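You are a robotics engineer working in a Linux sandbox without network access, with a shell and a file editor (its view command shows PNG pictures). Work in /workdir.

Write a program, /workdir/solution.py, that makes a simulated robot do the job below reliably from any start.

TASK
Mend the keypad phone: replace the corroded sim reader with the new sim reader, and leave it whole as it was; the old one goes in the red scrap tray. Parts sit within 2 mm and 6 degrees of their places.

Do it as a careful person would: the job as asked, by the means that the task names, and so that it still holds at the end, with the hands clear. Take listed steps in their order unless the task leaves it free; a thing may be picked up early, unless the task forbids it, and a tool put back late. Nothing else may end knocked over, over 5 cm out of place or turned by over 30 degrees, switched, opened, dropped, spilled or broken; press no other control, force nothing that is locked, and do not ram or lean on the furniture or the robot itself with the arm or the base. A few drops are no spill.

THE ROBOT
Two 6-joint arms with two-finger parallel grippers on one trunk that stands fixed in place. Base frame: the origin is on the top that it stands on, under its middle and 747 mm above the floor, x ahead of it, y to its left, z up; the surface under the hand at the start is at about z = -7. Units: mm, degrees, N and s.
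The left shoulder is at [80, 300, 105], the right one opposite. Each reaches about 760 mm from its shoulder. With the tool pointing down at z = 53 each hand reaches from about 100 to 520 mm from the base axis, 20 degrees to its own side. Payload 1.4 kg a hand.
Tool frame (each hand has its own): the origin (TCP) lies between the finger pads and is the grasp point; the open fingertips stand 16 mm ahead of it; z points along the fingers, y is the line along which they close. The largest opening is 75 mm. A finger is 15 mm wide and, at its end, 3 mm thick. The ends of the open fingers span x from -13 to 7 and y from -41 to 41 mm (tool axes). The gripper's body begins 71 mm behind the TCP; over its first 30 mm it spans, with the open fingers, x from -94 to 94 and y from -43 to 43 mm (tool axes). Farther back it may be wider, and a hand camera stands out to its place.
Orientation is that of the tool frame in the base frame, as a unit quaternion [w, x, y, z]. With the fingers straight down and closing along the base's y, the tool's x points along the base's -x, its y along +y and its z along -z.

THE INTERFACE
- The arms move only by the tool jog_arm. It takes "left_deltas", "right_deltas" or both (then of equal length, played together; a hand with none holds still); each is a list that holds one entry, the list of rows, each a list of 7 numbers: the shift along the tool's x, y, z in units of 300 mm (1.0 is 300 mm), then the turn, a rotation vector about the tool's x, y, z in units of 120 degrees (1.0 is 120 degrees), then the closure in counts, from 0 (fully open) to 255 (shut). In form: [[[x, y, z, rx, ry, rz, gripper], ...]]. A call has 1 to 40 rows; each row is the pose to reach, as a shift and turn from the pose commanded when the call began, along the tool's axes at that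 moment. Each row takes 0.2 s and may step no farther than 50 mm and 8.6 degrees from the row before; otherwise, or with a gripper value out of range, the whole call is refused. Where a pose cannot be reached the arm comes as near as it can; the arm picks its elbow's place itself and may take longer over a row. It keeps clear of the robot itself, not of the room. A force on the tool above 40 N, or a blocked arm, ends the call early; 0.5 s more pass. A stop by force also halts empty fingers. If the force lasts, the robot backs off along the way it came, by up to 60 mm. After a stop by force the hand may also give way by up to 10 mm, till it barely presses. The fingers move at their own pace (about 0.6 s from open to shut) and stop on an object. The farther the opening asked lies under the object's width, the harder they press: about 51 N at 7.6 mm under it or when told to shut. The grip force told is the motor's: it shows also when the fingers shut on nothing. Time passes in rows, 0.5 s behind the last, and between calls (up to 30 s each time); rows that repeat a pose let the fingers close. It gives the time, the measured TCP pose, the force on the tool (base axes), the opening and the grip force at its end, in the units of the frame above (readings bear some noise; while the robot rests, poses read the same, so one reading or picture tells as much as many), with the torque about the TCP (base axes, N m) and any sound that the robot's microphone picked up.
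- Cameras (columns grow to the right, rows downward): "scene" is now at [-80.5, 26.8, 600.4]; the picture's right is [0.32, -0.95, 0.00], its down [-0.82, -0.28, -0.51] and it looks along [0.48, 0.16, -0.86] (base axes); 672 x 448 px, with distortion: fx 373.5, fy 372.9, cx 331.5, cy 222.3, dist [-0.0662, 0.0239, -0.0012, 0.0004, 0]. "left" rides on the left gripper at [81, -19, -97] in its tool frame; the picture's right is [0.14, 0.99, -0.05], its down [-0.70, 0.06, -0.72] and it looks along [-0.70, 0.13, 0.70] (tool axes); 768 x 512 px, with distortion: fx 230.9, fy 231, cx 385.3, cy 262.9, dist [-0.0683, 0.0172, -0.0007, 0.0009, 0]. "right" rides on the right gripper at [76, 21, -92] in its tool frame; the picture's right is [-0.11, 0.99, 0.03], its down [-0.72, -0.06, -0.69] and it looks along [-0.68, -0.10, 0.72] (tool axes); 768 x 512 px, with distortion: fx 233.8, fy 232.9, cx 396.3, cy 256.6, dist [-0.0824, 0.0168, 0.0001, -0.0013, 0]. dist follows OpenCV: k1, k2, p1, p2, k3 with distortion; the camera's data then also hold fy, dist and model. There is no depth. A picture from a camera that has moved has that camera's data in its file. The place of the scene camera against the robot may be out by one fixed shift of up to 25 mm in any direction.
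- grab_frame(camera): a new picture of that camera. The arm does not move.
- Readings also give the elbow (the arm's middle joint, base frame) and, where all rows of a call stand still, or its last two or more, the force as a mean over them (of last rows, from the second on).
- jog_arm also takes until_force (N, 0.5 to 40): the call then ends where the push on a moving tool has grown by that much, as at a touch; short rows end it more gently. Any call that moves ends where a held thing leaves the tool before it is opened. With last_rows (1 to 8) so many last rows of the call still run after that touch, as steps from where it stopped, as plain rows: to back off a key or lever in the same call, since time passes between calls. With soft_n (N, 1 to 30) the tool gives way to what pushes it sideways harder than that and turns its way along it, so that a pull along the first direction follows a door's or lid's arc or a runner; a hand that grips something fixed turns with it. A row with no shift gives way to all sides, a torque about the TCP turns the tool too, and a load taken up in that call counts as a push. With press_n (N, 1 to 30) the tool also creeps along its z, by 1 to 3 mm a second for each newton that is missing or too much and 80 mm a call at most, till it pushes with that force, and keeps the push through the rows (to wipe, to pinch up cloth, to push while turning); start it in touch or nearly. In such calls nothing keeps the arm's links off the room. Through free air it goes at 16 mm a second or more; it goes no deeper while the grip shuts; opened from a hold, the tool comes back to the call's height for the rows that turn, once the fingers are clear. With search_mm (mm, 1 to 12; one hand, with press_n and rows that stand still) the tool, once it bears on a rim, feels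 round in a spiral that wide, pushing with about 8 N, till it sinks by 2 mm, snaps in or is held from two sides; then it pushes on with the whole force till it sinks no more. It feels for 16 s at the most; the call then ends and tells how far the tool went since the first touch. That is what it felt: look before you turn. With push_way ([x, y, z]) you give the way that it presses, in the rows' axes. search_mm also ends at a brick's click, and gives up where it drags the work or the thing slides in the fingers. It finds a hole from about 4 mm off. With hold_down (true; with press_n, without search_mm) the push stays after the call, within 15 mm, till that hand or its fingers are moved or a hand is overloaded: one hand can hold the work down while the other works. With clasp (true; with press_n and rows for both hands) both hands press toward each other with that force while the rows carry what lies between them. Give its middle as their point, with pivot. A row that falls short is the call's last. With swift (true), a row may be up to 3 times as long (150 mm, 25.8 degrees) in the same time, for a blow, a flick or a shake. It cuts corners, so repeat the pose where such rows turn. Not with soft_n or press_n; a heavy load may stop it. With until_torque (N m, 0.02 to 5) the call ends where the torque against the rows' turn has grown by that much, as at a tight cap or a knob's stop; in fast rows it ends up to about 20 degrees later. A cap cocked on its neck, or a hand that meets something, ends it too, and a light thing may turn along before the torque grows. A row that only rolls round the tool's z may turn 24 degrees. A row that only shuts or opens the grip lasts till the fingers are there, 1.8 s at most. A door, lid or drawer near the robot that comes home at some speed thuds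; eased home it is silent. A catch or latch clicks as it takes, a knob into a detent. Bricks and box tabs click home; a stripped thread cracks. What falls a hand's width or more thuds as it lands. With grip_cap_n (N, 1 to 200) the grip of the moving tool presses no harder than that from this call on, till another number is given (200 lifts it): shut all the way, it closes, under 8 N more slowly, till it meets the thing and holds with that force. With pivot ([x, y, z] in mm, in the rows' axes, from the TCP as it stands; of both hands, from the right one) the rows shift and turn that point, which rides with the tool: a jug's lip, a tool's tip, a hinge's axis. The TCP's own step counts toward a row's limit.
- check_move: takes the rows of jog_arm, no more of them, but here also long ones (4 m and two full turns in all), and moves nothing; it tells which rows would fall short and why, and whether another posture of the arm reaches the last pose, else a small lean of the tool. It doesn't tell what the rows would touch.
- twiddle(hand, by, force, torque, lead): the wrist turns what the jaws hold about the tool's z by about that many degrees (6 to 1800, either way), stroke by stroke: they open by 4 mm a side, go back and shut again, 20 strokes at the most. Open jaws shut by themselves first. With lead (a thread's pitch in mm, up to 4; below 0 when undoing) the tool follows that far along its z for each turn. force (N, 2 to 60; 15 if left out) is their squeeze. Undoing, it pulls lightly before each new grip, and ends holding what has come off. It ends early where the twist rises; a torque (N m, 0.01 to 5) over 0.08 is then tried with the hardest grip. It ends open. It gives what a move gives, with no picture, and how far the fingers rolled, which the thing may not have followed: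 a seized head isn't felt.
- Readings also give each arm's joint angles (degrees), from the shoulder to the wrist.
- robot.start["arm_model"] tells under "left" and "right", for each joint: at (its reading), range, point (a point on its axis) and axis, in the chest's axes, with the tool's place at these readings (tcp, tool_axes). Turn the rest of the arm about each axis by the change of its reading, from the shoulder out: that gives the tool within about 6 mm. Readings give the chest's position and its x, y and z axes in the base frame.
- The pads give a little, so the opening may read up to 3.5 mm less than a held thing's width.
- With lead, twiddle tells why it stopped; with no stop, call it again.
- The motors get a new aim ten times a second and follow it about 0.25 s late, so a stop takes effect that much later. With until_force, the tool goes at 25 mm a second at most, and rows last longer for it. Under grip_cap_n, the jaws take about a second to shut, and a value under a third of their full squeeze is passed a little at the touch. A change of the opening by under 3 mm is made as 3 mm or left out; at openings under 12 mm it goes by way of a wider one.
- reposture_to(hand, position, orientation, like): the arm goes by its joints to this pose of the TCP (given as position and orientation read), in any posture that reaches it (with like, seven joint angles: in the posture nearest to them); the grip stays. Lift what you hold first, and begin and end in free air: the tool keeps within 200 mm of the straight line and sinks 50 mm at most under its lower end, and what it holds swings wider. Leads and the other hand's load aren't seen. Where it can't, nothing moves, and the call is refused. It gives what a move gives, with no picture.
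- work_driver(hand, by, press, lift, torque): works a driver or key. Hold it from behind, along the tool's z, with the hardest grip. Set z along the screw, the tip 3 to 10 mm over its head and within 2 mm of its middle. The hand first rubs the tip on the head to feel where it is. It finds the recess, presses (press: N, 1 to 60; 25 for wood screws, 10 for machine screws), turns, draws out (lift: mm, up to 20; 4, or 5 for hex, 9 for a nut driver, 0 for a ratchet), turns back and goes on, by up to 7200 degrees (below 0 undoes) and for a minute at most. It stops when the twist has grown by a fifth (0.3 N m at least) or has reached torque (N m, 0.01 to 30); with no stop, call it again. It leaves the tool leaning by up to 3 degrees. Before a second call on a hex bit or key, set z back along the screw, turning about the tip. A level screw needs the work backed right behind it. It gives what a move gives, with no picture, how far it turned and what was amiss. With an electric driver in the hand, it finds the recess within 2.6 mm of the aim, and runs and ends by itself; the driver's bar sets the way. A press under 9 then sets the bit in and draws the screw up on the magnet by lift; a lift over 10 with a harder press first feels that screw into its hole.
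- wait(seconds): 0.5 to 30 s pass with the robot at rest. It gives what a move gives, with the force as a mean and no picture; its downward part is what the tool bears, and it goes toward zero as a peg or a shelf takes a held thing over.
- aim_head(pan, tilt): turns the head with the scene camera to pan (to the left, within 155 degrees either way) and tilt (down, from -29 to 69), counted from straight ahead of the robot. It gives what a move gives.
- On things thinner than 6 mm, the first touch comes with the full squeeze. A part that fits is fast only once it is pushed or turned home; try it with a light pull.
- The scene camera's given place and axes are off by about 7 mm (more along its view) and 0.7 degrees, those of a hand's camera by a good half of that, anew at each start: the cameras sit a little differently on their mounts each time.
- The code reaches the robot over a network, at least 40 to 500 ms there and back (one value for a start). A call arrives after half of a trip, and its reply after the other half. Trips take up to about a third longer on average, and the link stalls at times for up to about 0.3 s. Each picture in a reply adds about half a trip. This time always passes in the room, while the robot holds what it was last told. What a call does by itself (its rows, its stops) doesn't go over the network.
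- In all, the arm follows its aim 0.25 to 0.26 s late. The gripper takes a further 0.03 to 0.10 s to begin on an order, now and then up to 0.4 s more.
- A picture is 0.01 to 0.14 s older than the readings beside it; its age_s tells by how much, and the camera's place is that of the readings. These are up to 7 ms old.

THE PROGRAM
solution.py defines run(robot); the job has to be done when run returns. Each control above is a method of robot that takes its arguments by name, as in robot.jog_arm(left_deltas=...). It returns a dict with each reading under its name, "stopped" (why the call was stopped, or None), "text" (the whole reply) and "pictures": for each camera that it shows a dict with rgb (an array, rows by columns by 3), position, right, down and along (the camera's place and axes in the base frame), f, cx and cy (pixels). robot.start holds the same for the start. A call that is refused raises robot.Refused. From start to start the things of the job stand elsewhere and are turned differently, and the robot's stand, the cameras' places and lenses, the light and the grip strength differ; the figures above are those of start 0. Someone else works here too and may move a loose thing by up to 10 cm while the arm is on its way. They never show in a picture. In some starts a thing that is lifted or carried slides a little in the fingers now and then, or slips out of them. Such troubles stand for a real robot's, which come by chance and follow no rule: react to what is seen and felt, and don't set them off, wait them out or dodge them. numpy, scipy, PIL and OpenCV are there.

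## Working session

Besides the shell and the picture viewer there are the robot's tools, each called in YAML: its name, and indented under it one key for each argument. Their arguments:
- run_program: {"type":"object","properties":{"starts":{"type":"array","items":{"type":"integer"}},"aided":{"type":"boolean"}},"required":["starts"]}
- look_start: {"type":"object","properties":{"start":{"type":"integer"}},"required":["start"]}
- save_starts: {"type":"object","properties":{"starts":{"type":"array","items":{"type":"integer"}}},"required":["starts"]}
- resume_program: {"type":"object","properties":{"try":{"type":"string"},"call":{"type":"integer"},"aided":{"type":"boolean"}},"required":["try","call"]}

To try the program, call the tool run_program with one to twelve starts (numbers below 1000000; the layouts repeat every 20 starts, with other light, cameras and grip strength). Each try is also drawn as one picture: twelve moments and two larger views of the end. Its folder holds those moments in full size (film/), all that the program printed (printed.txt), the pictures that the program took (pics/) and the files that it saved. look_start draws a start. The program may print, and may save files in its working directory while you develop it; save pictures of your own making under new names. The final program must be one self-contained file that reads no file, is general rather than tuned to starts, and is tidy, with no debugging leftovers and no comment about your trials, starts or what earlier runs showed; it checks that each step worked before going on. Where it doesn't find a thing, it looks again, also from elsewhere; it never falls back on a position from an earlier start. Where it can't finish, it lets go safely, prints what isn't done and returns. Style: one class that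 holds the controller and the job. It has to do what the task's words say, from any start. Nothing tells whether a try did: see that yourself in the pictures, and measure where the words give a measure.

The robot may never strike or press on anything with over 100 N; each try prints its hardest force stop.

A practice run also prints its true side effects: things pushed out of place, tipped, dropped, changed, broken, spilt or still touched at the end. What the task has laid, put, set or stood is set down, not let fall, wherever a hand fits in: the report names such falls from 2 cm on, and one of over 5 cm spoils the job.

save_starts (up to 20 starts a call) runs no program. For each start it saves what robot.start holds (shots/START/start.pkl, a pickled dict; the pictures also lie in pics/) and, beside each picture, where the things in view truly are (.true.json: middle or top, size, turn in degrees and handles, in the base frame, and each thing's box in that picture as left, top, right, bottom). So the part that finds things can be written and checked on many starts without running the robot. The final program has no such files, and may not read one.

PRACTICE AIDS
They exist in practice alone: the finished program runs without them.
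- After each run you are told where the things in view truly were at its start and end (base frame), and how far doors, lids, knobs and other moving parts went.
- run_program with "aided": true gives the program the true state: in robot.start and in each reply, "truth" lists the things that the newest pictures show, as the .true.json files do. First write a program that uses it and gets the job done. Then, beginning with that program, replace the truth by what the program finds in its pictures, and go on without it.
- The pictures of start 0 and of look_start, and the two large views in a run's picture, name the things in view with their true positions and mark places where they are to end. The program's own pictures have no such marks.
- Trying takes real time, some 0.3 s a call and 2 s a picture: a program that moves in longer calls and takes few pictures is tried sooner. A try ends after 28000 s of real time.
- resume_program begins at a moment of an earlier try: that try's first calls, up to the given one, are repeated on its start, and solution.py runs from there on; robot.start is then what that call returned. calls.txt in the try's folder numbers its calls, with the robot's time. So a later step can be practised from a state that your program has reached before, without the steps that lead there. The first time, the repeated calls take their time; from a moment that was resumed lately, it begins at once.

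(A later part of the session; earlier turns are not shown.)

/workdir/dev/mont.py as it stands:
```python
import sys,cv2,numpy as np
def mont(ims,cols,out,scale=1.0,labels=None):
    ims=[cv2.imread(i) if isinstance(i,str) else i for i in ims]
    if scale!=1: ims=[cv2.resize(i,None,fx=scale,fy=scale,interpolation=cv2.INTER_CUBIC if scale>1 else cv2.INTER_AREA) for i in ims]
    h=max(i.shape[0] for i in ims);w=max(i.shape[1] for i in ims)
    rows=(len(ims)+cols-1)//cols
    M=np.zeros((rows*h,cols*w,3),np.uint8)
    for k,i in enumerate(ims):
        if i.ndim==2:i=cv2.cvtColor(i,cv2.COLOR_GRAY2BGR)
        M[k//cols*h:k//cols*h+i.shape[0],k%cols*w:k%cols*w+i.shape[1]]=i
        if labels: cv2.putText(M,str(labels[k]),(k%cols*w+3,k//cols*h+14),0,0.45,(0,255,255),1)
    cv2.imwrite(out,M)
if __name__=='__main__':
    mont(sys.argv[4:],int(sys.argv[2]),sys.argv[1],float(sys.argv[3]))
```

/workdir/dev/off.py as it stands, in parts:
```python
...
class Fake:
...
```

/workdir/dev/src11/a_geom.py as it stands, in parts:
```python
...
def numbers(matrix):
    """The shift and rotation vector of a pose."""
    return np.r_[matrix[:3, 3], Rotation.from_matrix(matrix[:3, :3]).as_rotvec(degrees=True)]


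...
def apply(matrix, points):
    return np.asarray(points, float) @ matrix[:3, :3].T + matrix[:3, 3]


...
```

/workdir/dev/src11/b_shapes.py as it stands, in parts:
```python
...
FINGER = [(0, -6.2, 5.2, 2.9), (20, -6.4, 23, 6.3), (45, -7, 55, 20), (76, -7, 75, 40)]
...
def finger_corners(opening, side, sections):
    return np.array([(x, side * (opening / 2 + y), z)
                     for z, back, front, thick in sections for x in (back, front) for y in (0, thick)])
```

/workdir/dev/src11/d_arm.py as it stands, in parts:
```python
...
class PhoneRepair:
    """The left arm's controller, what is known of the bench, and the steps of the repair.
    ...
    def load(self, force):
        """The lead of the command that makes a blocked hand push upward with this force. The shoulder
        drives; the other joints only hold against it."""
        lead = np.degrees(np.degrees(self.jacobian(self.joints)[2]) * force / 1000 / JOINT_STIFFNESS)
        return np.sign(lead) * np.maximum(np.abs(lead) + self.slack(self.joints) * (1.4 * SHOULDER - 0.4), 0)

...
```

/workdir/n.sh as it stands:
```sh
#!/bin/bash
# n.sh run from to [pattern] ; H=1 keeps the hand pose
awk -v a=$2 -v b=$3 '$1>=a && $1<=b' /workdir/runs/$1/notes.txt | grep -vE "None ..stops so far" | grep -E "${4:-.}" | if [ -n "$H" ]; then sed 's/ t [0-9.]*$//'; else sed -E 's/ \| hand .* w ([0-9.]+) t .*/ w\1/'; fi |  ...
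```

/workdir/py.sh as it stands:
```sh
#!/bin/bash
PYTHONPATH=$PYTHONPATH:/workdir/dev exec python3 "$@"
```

View /workdir/runs/011_start9/film.png

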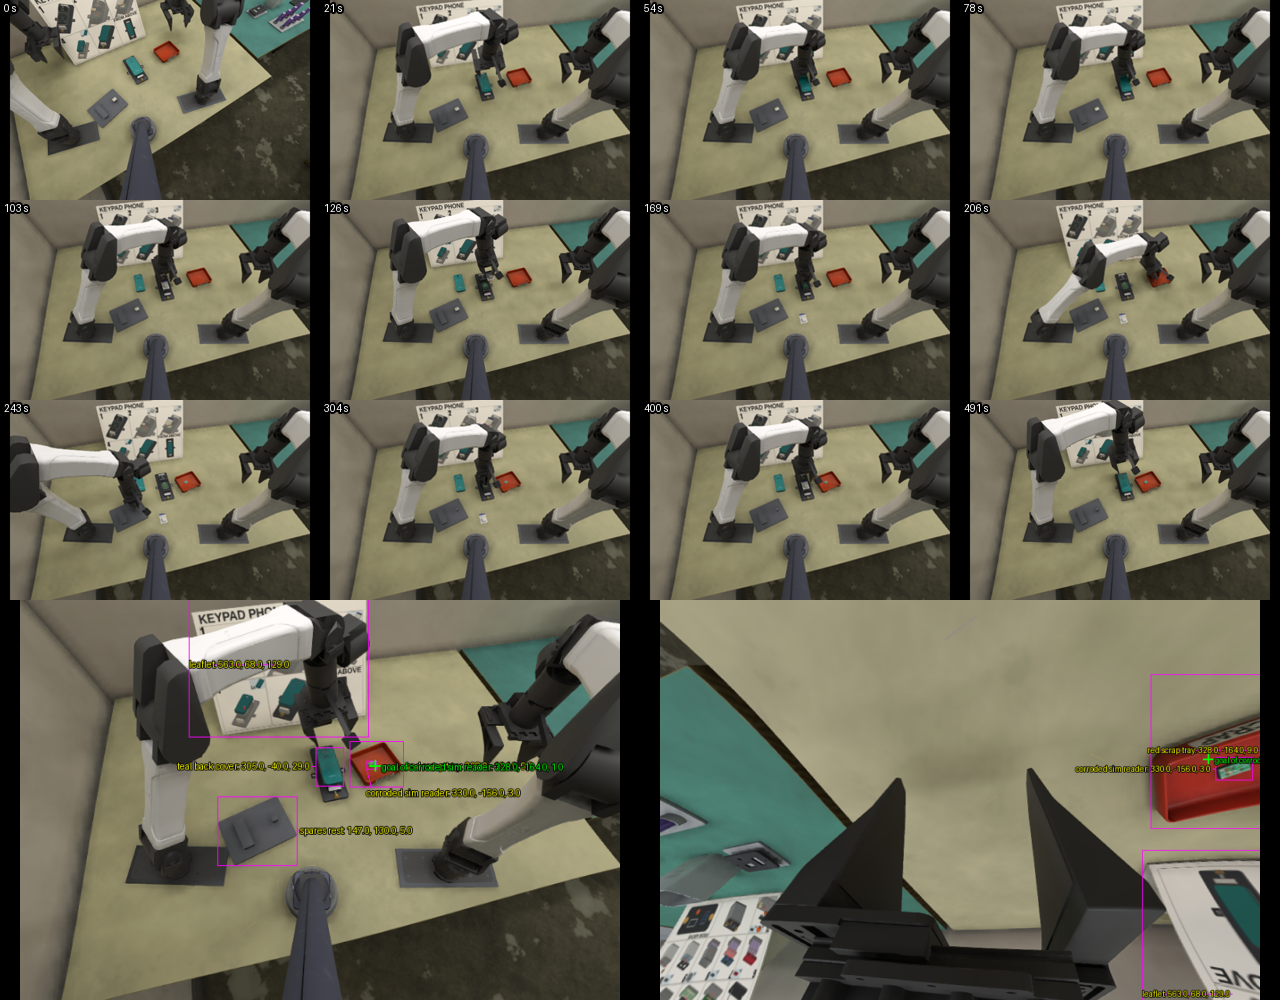

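```bash
cd /workdir && cat > dev/t7.py <<'E'
from off import *
log=pickle.load(open('runs/011_start9/log.pkl','rb'))
for i in range(136,150):
    tag,r=log[i]
    if 'left_position' in r:
        j=PhoneRepair(Fake(log[0][1]));vars(j).update(pickle.loads(log[i+1][1]['state']));j.reply=r
        low=min(apply(j.hand,finger_corners(j.opening,s,FINGER[:2]))[:,2].min() for s in(-1,1))
        print(i,tag,r['time_s'],numbers(j.hand),j.opening,'lowest',round(low,1))
    for t in r.get('truth') or []:
        if t['name']=='red scrap tray':print('   ',i,t)
E
./py.sh dev/t7.py; for r in 0 1 3; do echo == $r; ./n.sh 011_start$r 0 400 | grep -vE '^[0-9]+ (held|phone|phone\?|fingers|press) '; done
```

```text
    136 {'name': 'red scrap tray', 'centre': [359.0, -227.0, 9.0], 'size': [112.0, 95.0, 24.0], 'yaw': -72.0, 'tilt': 0, 'foot_top_z': [-3.0, 21.0]}
137 shift/scrap/glide 204.0 [  12.94 -184.68   15.49  -22.73   -3.78   15.61] 17.7 lowest 10.8
    137 {'name': 'red scrap tray', 'centre': [359.0, -227.0, 9.0], 'size': [112.0, 95.0, 24.0], 'yaw': -72.0, 'tilt': 0, 'foot_top_z': [-3.0, 21.0]}
138 shift/scrap/sink 206.3 [  13.38 -185.61    8.06  -22.34   -3.68   15.63] 17.7 lowest 3.5
    138 {'name': 'red scrap tray', 'centre': [359.0, -227.0, 9.0], 'size': [112.0, 95.0, 24.0], 'yaw': -72.0, 'tilt': 0, 'foot_top_z': [-3.0, 21.0]}
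139 shift/scrap/sink 207.9 [  13.03 -184.74    7.27  -22.17   -3.64   15.63] 17.7 lowest 2.7
    139 {'name': 'red scrap tray', 'centre': [359.0, -227.0, 9.0], 'size': [112.0, 95.0, 24.0], 'yaw': -72.0, 'tilt': 0, 'foot_top_z': [-3.0, 21.0]}
140 shift/scrap/release/set_opening 209.4 [  14.26 -190.34   12.01  -23.61   -3.68   15.61] 32.5 lowest 4.2
    140 {'name': 'red scrap tray', 'centre': [359.0, -227.0, 9.0], 'size': [112.0, 95.0, 24.0], 'yaw': -72.0, 'tilt': 0, 'foot_top_z': [-3.0, 21.0]}
141 shift/scrap/release/rise/glide 211.3 [  14.75 -191.73   20.76  -23.52   -3.65   15.62] 32.8 lowest 13.0
    141 {'name': 'red scrap tray', 'centre': [359.0, -227.0, 9.0], 'size': [112.0, 95.0, 24.0], 'yaw': -72.0, 'tilt': 0, 'foot_top_z': [-3.0, 21.0]}
142 shift/scrap/rise/lift/step_joints 213.1 [  15.58 -194.24   41.62  -25.3    -4.07   15.63] 32.8 lowest 33.2
    142 {'name': 'red scrap tray', 'centre': [359.0, -227.0, 9.0], 'size': [112.0, 95.0, 24.0], 'yaw': -72.0, 'tilt': 0, 'foot_top_z': [-3.0, 21.0]}
    143 {'name': 'red scrap tray', 'centre': [359.0, -227.0, 9.0], 'size': [112.0, 95.0, 24.0], 'yaw': -72.0, 'tilt': 0, 'foot_top_z': [-3.0, 21.0]}
144 shift/pick/approach/find/rise/lift/step_joints 216.6 [  14.08 -194.17   46.69  -25.36   -4.06   15.6 ] 32.8 lowest 38.3
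    144 {'name': 'red scrap tray', 'centre': [359.0, -227.0, 9.0], 'size': [112.0, 95.0, 24.0], 'yaw': -72.0, 'tilt': 0, 'foot_top_z': [-3.0, 21.0]}
145 shift/pick/approach/find/set_opening 218.0 [  13.83 -194.25   46.6   -25.35   -4.07   15.57] 74.9 lowest 29.1
    145 {'name': 'red scrap tray', 'centre': [359.0, -227.0, 9.0], 'size': [112.0, 95.0, 24.0], 'yaw': -72.0, 'tilt': 0, 'foot_top_z': [-3.0, 21.0]}
    146 {'name': 'red scrap tray', 'centre': [359.0, -227.0, 9.0], 'size': [112.0, 95.0, 24.0], 'yaw': -72.0, 'tilt': 0, 'foot_top_z': [-3.0, 21.0]}
    147 {'name': 'red scrap tray', 'centre': [359.0, -227.0, 9.0], 'size': [112.0, 95.0, 24.0], 'yaw': -72.0, 'tilt': 0, 'foot_top_z': [-3.0, 21.0]}
148 shift/pick/approach/find/view_from_above/travel/glide 224.3 [-116.53  159.09   61.29    0.39   -0.14   -0.19] 74.9 lowest 61.0
    148 {'name': 'red scrap tray', 'centre': [328.0, -164.0, 9.0], 'size': [112.0, 95.0, 24.0], 'yaw': -64.0, 'tilt': 0, 'foot_top_z': [-3.0, 21.0]}
    149 {'name': 'red scrap tray', 'centre': [328.0, -164.0, 9.0], 'size': [112.0, 95.0, 24.0], 'yaw': -64.0, 'tilt': 0, 'foot_top_z': [-3.0, 21.0]}
== 0
6 slack [0.53 0.33 0.93 0.54 0.70 0.61] [-0.03 -0.03 -0.25 0.08 0.03 0.02] w75.00
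11 cal 0.86 [4.63 4.08 -4.61 0.55 -0.35 -1.51] w75.00
14 cal 0.86 [-2.81 -4.16 -0.14 -0.43 -0.13 -0.36] w75.00
17 cal 0.55 [1.72 2.64 2.35 6.57 -0.54 -0.04] w75.00
20 cal 0.82 [0.83 0.62 -0.50 0.58 -0.11 0.28] w75.00
23 cal 0.89 [-0.53 2.91 1.79 -0.10 0.61 -0.43] w75.00
26 cal 0.93 [-0.58 -1.21 -0.55 -0.19 -0.27 0.22] w75.00
26 kin [0.33 3.16 -0.55 0.32 -0.25 0.37 -0.15 0.60 -0.63 -0.06 -0.92 1.26 -2.91] 0.79 w75.00
30 see cover 0.84 0.84 0.99 [-0.07 -0.01 37.61 0.10 -0.15 -0.11] [-0.07 -0.01 0.13 0.10 -0.15 -0.11] w63.00
35 servo [-0.06 -0.59 1.07 -0.34 -0.06 -0.32] w58.00
36 grip cover 47.09 7 w46.80
36 scale 97.09 97.20 w46.80
37 hold [0.17 -0.34 5.87 0.08 0.10 0.35] w46.80
43 ! shift/pick/pull None ['heard: pop']
44 pulled 21 w46.80
53 parked [-118.81 -96.20 10.91 2.11 1.00 0.16] w46.80
56 see cover 0.80 0.80 0.98 [-117.85 -95.44 9.51 -0.02 0.58 0.21] [0.96 0.76 -1.39 -2.13 -0.42 0.05] w60.80
60 see battery 0.88 0.88 0.11 [-13.07 -0.01 35.58 0.34 -0.51 0.05] [-0.14 -0.01 -0.04 0.34 -0.51 0.05] w48.70
65 servo [-1.05 -0.55 0.48 -0.37 0.24 -0.02] w42.80
66 grip battery 31.69 4 w31.40
67 hold [1.20 -0.31 3.58 0.13 -0.25 0.05] w31.40
72 ! shift/pick/pull None ['heard: pop']
72 pulled 15 w31.40
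79 parked [-209.60 4.00 5.50 2.42 -0.05 0.23] w31.40
82 see battery 0.91 0.91 0.06 [-210.00 4.34 5.08 0.35 1.45 0.16] [-0.40 0.33 -0.41 -2.08 1.50 -0.04] w45.40
86 see old reader 0.94 0.94 0.29 [-13.20 -0.05 30.24 -0.12 0.02 -0.07] [-0.07 -0.05 0.01 -0.12 0.02 -0.07] w34.40
94 top old reader -0.74 [-0.54 0.06 -0.74 0.45 0.44 -0.16] w4.80
100 servo [-0.17 0.36 -0.67 0.39 0.36 -0.19] w20.70
104 rails [-0.85 0.93 -3.30 0.87 0.77 -0.19] w20.70
105 grip old reader 18.47 2.60 w17.90
106 hold [0.76 -0.43 3.37 -0.66 -0.79 0.18] w17.90
108 pulled 6 w17.90
115 tray [9.00 -187.00 0.00 0.00 0.00 0.00] [16.00 -182.00 0.00 0.00 0.00 0.00] w17.90
120 scrapped w17.90
124 recognise old reader [1.00 1.00 0.66 0.00 0.00 0.00] [5.18 -175.09 6.32 -0.36 -0.76 22.92] w31.90
129 recognise new reader [0.99 0.99 0.99 0.46 0.41 0.34] [-37.66 131.47 19.06 0.45 0.74 18.15] w75.00
133 see new reader 0.97 0.97 0.00 [-35.97 131.25 17.41 0.43 0.12 17.87] [1.68 -0.22 -1.65 0.08 -0.62 -0.28] w34.40
140 top new reader -0.12 [-0.34 0.95 -0.12 0.06 0.37 0.05] w5.60
145 servo [0.39 -0.37 -0.27 0.10 0.67 -0.23] w29.70
146 grip new reader 18.47 2.30 w17.90
147 hold [-0.28 0.47 2.59 -0.30 -0.61 0.24] w17.90
155 servo [0.05 0.04 -0.76 0.64 -0.19 -0.07] w17.90
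155 entry new reader [0.61 -0.53 3.94 0.24 -0.63 -0.07] w17.90
159 sunk new reader [0.41 0.00 -0.78 0.78 -0.25 -0.15] w17.90
162 pressed new reader False [0.41 0.00 -0.81 0.77 -0.23 -0.11] w17.90
168 see new reader 0.98 0.98 0.00 [-12.81 -0.18 29.47 0.77 -0.12 0.36] [-0.10 -0.18 0.05 -0.00 0.11 0.47] w35.00
185 see new reader 0.99 0.99 0.00 [-12.89 -0.12 29.45 0.50 -0.04 0.04] [-0.08 0.06 -0.02 -0.27 0.08 -0.32] w34.20
191 top new reader 0.07 [0.01 0.68 0.07 -0.17 0.30 -0.15] w3.90
192 fitted new reader False 0.77 [0.18 -0.13 -0.71 0.50 -0.04 0.04] w3.90
196 see battery 0.89 0.89 0.06 [-210.23 3.84 5.17 -0.25 0.83 -0.37] [-0.24 -0.50 0.09 -0.60 -0.62 -0.52] w47.60
204 top battery -0.75 [0.46 0.30 -0.75 0.88 -0.72 -0.12] w3.60
208 servo [-0.06 0.19 -0.03 0.17 -0.01 0.16] w42.60
209 grip battery 31.69 4 w31.40
210 hold [0.05 -0.15 4.15 -0.16 0.01 -0.16] w31.40
218 servo [0.19 0.11 -0.48 -0.09 0.28 0.11] w31.40
218 entry battery [0.73 -0.38 5.52 -0.49 -0.16 0.11] w31.40
222 sunk battery [-0.03 0.47 0.65 0.22 0.80 0.20] w31.40
226 ! shift/fit/press None ['heard: snap']
228 pressed battery True [0.12 0.42 0.08 0.43 1.23 0.29] w31.40
234 see battery 0.91 0.91 0.08 [-12.83 0.29 35.61 0.09 1.25 -0.12] [-0.02 -0.13 -0.09 -0.34 0.02 -0.41] w48.40
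234 fitted battery True 0.58 [0.10 0.29 -0.01 0.09 1.25 -0.12] w48.40
238 see cover 0.80 0.80 0.99 [-118.23 -96.70 9.88 -0.22 0.54 0.10] [-0.37 -1.27 0.37 -0.20 -0.03 -0.11] w63.30
245 top cover 0.23 [-0.23 0.24 0.23 0.68 -0.49 -0.43] w4.80
249 servo [-0.08 0.19 0.66 -0.13 -0.21 -0.25] w58.20
250 grip cover 47.14 7 w47.00
251 hold [0.12 -0.22 6.44 0.12 0.20 0.25] w47.00
261 servo [0.88 0.34 -0.89 0.54 -0.07 0.38] w47.00
275 servo [-0.07 0.12 -0.55 -0.58 -0.33 0.28] w47.00
275 entry cover [0.39 -0.27 5.44 -0.95 -0.77 0.28] w47.00
279 sunk cover [-0.30 0.29 0.84 -0.36 -0.13 0.27] w47.00
284 ! shift/fit/press None ['heard: snap']
286 pressed cover True [-0.07 -0.02 -0.05 -0.02 -0.19 0.29] w47.00
292 see cover 0.90 0.90 0.98 [-0.23 0.03 37.66 -0.13 -0.21 0.32] [-0.16 0.05 0.19 -0.11 -0.02 0.03] w64.10
292 fitted cover True 0.46 [-0.23 0.03 0.14 -0.13 -0.21 0.32] w64.10
== 1
6 slack [0.52 0.37 0.90 0.75 0.71 0.77] [-0.19 -0.16 0.05 -0.11 -0.07 -0.20] w75.00
11 cal 0.86 [10.28 5.04 -8.11 -0.80 -1.11 -1.63] w75.00
14 cal 0.80 [-2.67 -5.36 1.35 -0.84 -0.20 -0.21] w75.00
17 cal 0.78 [-0.06 6.18 -0.18 0.32 0.32 0.26] w75.00
20 cal 0.77 [-0.05 -3.89 0.26 0.65 -0.80 -0.35] w75.00
23 cal 0.77 [-0.77 3.09 -0.68 -0.26 0.95 0.14] w75.00
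26 cal 0.85 [-1.32 -2.10 -0.04 -0.14 -0.31 -0.24] w75.00
26 kin [0.47 -3.76 -1.93 0.52 -0.14 0.50 -0.03 0.92 -1.32 1.81 -0.10 1.30 -4.57] 1.00 w75.00
30 see cover 0.74 0.74 0.92 [-0.22 0.07 36.99 0.03 -0.18 -0.18] [-0.22 0.07 0.15 0.03 -0.18 -0.18] w62.40
34 servo [-0.12 -0.10 -0.09 -0.20 -0.19 -0.07] w57.40
35 grip cover 46.28 7 w46.20
35 scale 95.43 95.95 w46.20
36 hold [0.55 -0.15 6.53 0.19 0.28 0.09] w46.20
42 ! shift/pick/pull None ['heard: pop']
42 pulled 18 w46.20
50 parked [-120.17 -96.83 11.52 1.42 0.73 0.06] w46.20
53 see cover 0.87 0.87 0.85 [-120.34 -96.59 10.19 0.70 0.13 0.17] [-0.17 0.23 -1.33 -0.72 -0.60 0.10] w60.20
57 see battery 0.78 0.78 0.06 [-12.86 0.08 35.05 0.18 -0.73 0.16] [-0.10 0.08 -0.11 0.18 -0.73 0.16] w47.40
69 servo [0.51 0.88 -0.22 -0.22 -0.15 0.16] w42.40
70 grip battery 31.28 4 w31.00
71 hold [-0.54 -0.07 4.30 0.35 0.15 -0.20] w31.00
77 ! shift/pick/pull None ['heard: pop']
77 pulled 18 w31.00
83 parked [-230.54 -25.82 5.73 1.76 0.38 0.06] w31.00
86 see battery 0.90 0.90 0.00 [-231.18 -25.30 5.15 1.34 1.29 0.15] [-0.64 0.51 -0.57 -0.42 0.91 0.11] w44.90
90 see old reader 1.00 1.00 0.13 [-13.16 -0.00 29.85 -0.00 -0.17 0.01] [-0.21 -0.00 0.01 -0.00 -0.17 0.01] w33.80
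97 top old reader 0.24 [-1.42 -1.75 0.24 -0.31 0.05 0.81] w3.80
105 servo [0.35 0.23 -0.14 0.09 -0.57 -0.31] w19.80
109 rails [-0.27 0.54 -2.20 0.26 -0.01 -0.30] w19.80
110 grip old reader 18.23 2.60 w17.60
111 hold [0.25 -0.32 2.25 -0.24 0.18 0.28] w17.60
113 pulled 6 w17.60
120 tray [12.00 -201.00 0.00 0.00 0.00 0.00] [17.35 -199.99 0.00 0.00 0.00 0.00] w17.60
124 scrapped w17.60
128 recognise old reader [0.00 0.00 0.00 0.00 0.00 0.00] [3.21 -191.35 5.08 -1.99 -2.00 10.91] w32.60
133 recognise new reader [0.68 0.66 0.42 0.39 0.36 0.00] [-76.96 154.06 21.65 1.48 0.35 -13.55] w75.00
136 recognise new reader [0.47 0.47 0.33 0.32 0.27 0.00] [-51.52 -8.69 14.91 -3.82 2.38 -90.91] w75.00
139 recognise new reader [0.48 0.41 0.32 0.31 0.00 0.00] [40.39 1.49 7.41 1.89 5.56 1.57] w75.00
142 recognise new reader [0.40 0.39 0.35 0.35 0.00 0.00] [-58.26 -12.08 37.63 -3.53 -0.91 -0.53] w75.00
145 recognise new reader [0.34 0.31 0.29 0.23 0.23 0.00] [-71.61 -19.39 5.32 1.85 -9.53 -0.07] w75.00
148 recognise new reader [1.00 1.00 0.61 0.41 0.32 0.32] [-75.45 157.92 24.30 0.51 0.93 -13.23] w75.00
152 see new reader 1.00 1.00 0.00 [-74.23 159.99 21.73 0.49 0.38 -13.25] [1.22 2.07 -2.57 -0.08 -0.55 -0.02] w33.40
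158 top new reader -0.50 [-1.02 -0.58 -0.50 -0.56 -0.20 -0.10] w3.80
165 servo [0.19 -0.03 0.19 0.05 0.24 0.17] w28.90
166 grip new reader 18.23 2.30 w17.60
167 hold [-0.20 -0.01 2.12 0.01 -0.25 -0.17] w17.60
187 servo [-0.12 0.03 0.11 1.13 -0.80 0.40] w17.60
187 entry new reader [0.50 -0.42 4.81 0.84 -1.30 0.39] w17.60
191 sunk new reader [-0.53 0.21 0.31 1.18 -0.47 0.76] w17.60
194 pressed new reader False [-0.41 0.23 0.05 1.13 -1.22 0.66] w17.60
200 see new reader 0.99 0.99 0.00 [-13.27 0.19 29.98 1.18 -0.59 0.59] [0.09 -0.04 0.09 0.05 0.64 -0.06] w32.60
218 see new reader 0.99 0.99 0.00 [-13.34 0.21 29.96 1.12 -0.19 0.67] [-0.07 0.02 -0.02 -0.06 0.40 0.08] w34.10
225 top new reader 0.16 [1.21 0.55 0.16 -1.38 -0.27 -0.09] w5.00
226 fitted new reader False 0.68 [-0.49 0.18 0.28 1.12 -0.19 0.67] w5.00
230 see battery 0.87 0.87 0.00 [-229.87 -25.79 6.06 1.32 1.59 0.19] [1.30 -0.48 0.90 -0.02 0.31 0.04] w47.20
238 top battery 0.39 [-0.19 0.56 0.39 -1.46 -1.57 0.88] w4.00
243 servo [0.05 -0.42 -0.17 0.23 -0.31 -0.18] w42.00
244 grip battery 31.28 4 w30.70
245 hold [0.31 0.41 4.23 -0.28 0.30 0.28] w30.70
267 servo [-0.00 0.29 -0.52 -0.26 0.23 0.57] w30.70
267 entry battery [0.61 -0.07 5.48 -0.55 -0.28 0.57] w30.70
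270 sunk battery [-0.15 0.50 1.56 -0.23 -0.04 0.44] w30.70
274 ! shift/fit/press None ['heard: snap']
276 pressed battery True [-0.12 0.26 -0.31 -0.03 -0.71 0.22] w30.70
282 see battery 0.79 0.79 0.06 [-12.73 0.18 34.66 -0.17 -1.02 -0.05] [0.15 -0.08 -0.19 -0.14 -0.31 -0.26] w45.70
282 fitted battery True 0.76 [0.03 0.18 -0.50 -0.17 -1.02 -0.05] w45.70
286 see cover 0.89 0.89 0.91 [-117.55 -95.17 10.48 0.72 0.03 0.55] [2.79 1.42 0.29 0.02 -0.10 0.38] w62.60
295 top cover 0.85 [0.06 0.14 0.85 -0.93 -0.15 -0.03] w4.80
302 servo [-0.20 0.39 -0.68 0.43 0.60 -0.02] w57.60
303 grip cover 46.54 7 w46.20
304 hold [0.11 -0.34 7.69 -0.43 -0.60 0.02] w46.20
317 servo [0.73 1.04 0.05 0.43 0.55 0.22] w46.20
330 servo [-0.19 0.09 -0.11 0.57 -0.41 -0.02] w46.20
330 entry cover [0.32 -0.33 5.87 0.30 -0.91 -0.03] w46.20
334 sunk cover [-0.51 0.05 1.41 0.69 -0.05 -0.05] w46.20
338 ! shift/fit/press None ['heard: snap']
340 pressed cover True [-0.32 -0.24 0.54 0.38 -0.04 -0.05] w46.20
346 see cover 0.72 0.72 0.91 [-0.36 -0.11 37.60 0.21 -0.03 -0.16] [-0.03 0.13 0.02 -0.16 0.01 -0.11] w63.20
346 fitted cover True 0.80 [-0.36 -0.11 0.56 0.21 -0.03 -0.16] w63.20
== 3
6 slack [0.42 0.34 0.91 0.80 0.68 0.57] [-0.04 -0.06 -0.13 -0.05 0.01 -0.06] w74.90
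11 cal 0.82 [8.41 9.33 -2.98 -1.60 2.97 2.52] w74.90
14 cal 0.86 [1.19 -2.66 2.46 0.08 -0.11 0.32] w74.90
17 cal 0.55 [-0.44 3.07 2.09 5.85 -0.45 0.04] w74.90
20 cal 0.83 [-1.69 -1.55 0.59 0.09 0.59 -0.53] w74.90
23 cal 0.91 [0.99 5.47 0.23 0.44 -0.61 0.97] w74.90
26 cal 0.89 [0.40 -3.64 1.04 -0.34 0.07 -0.22] w74.90
26 kin [-16.86 -5.96 -1.32 0.55 -0.48 -0.29 0.68 0.78 -0.31 -1.60 2.33 -1.94 -3.04] 0.80 w74.90
30 see cover 0.79 0.79 0.99 [-0.06 0.02 37.48 -0.04 -0.14 -0.07] [-0.06 0.02 0.05 -0.04 -0.14 -0.07] w61.90
38 servo [0.46 -0.97 1.01 -0.48 -0.59 0.02] w58.00
39 grip cover 47.02 7 w47.10
39 scale 96.96 97.82 w47.10
40 hold [0.42 -0.17 5.04 0.20 0.58 0.04] w47.10
46 ! shift/pick/pull None ['heard: pop']
46 pulled 18 w47.10
55 parked [-84.09 112.66 10.96 2.16 1.34 0.06] w47.10
58 see cover 0.82 0.82 0.99 [-83.40 112.55 9.15 0.39 -0.47 -0.09] [0.69 -0.11 -1.81 -1.77 -1.81 -0.17] w61.10
62 see battery 0.90 0.90 0.08 [-13.09 0.02 35.71 0.14 -0.25 0.13] [-0.08 0.02 -0.14 0.14 -0.25 0.13] w48.40
68 servo [0.74 0.77 -0.12 -0.43 0.32 0.32] w43.40
69 grip battery 31.89 4 w31.50
70 hold [-0.78 -0.15 4.08 0.58 -0.33 -0.37] w31.50
74 ! shift/pick/pull None ['heard: pop']
74 pulled 12 w31.50
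82 parked [-118.79 -86.07 4.32 1.50 -0.08 0.32] w31.50
85 see battery 0.89 0.89 0.06 [-119.33 -87.01 5.19 0.00 0.98 0.30] [-0.54 -0.94 0.87 -1.50 1.05 -0.01] w45.50
89 see old reader 0.99 0.99 0.33 [-13.22 0.03 30.42 -0.05 -0.08 0.10] [-0.02 0.03 0.00 -0.05 -0.08 0.10] w35.60
95 top old reader -0.23 [-0.49 0.29 -0.23 0.18 0.23 -0.34] w5.20
101 servo [-0.32 -0.41 0.17 -0.05 0.12 0.59] w20.00
105 rails [-0.91 0.12 -2.84 0.67 0.69 0.57] w20.00
106 grip old reader 18.59 2.60 w18.20
107 hold [0.89 0.14 2.86 -0.57 -0.63 -0.59] w18.20
109 pulled 6 w18.20
116 tray [11.36 -184.82 0.00 0.00 0.00 0.00] [16.00 -184.00 0.00 0.00 0.00 0.00] w18.20
119 scrapped w18.20
123 recognise old reader [1.00 0.99 0.99 0.67 0.63 0.00] [-3.23 -178.63 32.05 -17.55 17.06 -81.01] w32.00
128 recognise new reader [0.37 0.31 0.30 0.00 0.00 0.00] [-57.14 -6.67 22.43 -1.44 -2.03 -0.84] w74.90
131 recognise new reader [0.48 0.47 0.45 0.42 0.40 0.31] [-43.13 -9.27 -3.02 -1.77 -0.02 -90.61] w74.90
134 recognise new reader [0.86 0.32 0.23 0.00 0.00 0.00] [53.55 182.19 22.13 0.03 0.54 15.89] w74.90
138 see new reader 0.93 0.93 0.00 [56.58 188.33 18.88 -0.08 0.92 16.15] [3.03 6.14 -3.25 -0.16 0.36 0.26] w34.80
145 top new reader -0.19 [0.06 0.05 -0.19 -0.33 -0.85 0.25] w3.40
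149 servo [0.08 0.11 -0.47 -0.13 0.18 -0.13] w29.40
150 grip new reader 18.59 2.30 w18.20
151 hold [0.05 0.07 2.95 0.06 -0.24 0.17] w18.20
159 servo [-0.40 -0.21 -0.20 0.08 0.30 -0.20] w18.20
159 entry new reader [0.08 -0.76 4.50 -0.32 -0.07 -0.20] w18.20
163 sunk new reader [-0.14 -0.03 -0.04 0.26 0.29 -0.16] w18.20
166 pressed new reader False [-0.11 -0.05 -0.07 0.64 0.92 -0.12] w18.20
172 see new reader 0.95 0.95 0.00 [-13.32 -0.04 30.33 0.61 0.85 0.26] [-0.01 0.02 -0.02 -0.02 -0.07 0.38] w35.10
190 see new reader 0.96 0.96 0.00 [-13.36 -0.04 30.28 0.55 0.63 0.02] [-0.05 -0.00 -0.05 -0.07 -0.22 -0.24] w34.30
195 top new reader -0.02 [-0.97 -0.65 -0.02 -0.53 -0.48 -0.45] w3.10
196 fitted new reader False 0.28 [-0.14 -0.04 -0.16 0.55 0.63 0.02] w3.10
200 see battery 0.86 0.86 0.06 [-117.74 -86.05 5.10 0.25 0.90 0.49] [1.59 0.96 -0.10 0.25 -0.08 0.19] w47.60
208 top battery -0.57 [-0.17 0.37 -0.57 -0.14 -0.65 0.17] w3.60
215 servo [-0.51 0.02 -0.34 -0.12 0.67 -0.01] w42.60
216 grip battery 31.89 4 w31.70
217 hold [0.46 -0.05 4.40 0.11 -0.68 0.01] w31.70
229 servo [0.10 -0.18 -0.50 0.14 0.53 -0.04] w31.70
229 entry battery [0.56 -0.68 5.50 -0.24 0.15 -0.05] w31.70
233 sunk battery [-0.21 0.15 0.76 0.68 0.83 0.38] w31.70
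237 ! shift/fit/press None ['heard: snap']
239 pressed battery True [0.31 0.22 -0.66 1.00 -0.21 0.77] w31.70
245 see battery 0.89 0.89 0.08 [-12.77 0.10 35.20 0.46 -0.46 0.47] [-0.07 -0.12 0.01 -0.54 -0.26 -0.30] w48.60
245 fitted battery True 0.87 [0.24 0.10 -0.65 0.46 -0.46 0.47] w48.60
249 see cover 0.96 0.96 0.99 [-84.22 110.38 9.77 0.49 -1.13 -0.13] [-0.82 -2.17 0.62 0.09 -0.66 -0.04] w63.70
255 top cover 0.98 [-0.72 -0.41 0.98 -0.73 0.86 0.21] w5.50
264 servo [0.32 0.24 0.11 -0.26 0.06 0.13] w58.80
265 grip cover 47.44 7 w47.30
266 hold [-0.34 -0.28 6.89 0.26 -0.06 -0.14] w47.30
279 servo [0.83 0.38 1.22 -0.26 -0.43 0.27] w47.30
300 servo [0.03 -0.23 -0.08 -0.30 -0.22 -0.28] w47.30
300 entry cover [0.41 -0.65 5.92 -0.68 -0.59 -0.29] w47.30
304 sunk cover [-0.24 0.15 0.87 -0.03 0.07 -0.27] w47.30
307 ! shift/fit/press None ['heard: snap']
309 pressed cover True [-0.03 0.05 0.00 -0.44 -0.19 -0.24] w47.30
315 see cover 0.81 0.81 0.99 [-0.00 0.04 37.74 -0.30 -0.22 -0.23] [0.03 -0.00 -0.02 0.14 -0.03 0.01] w64.20
315 fitted cover True 0.25 [-0.00 0.04 -0.02 -0.30 -0.22 -0.23] w64.20
```

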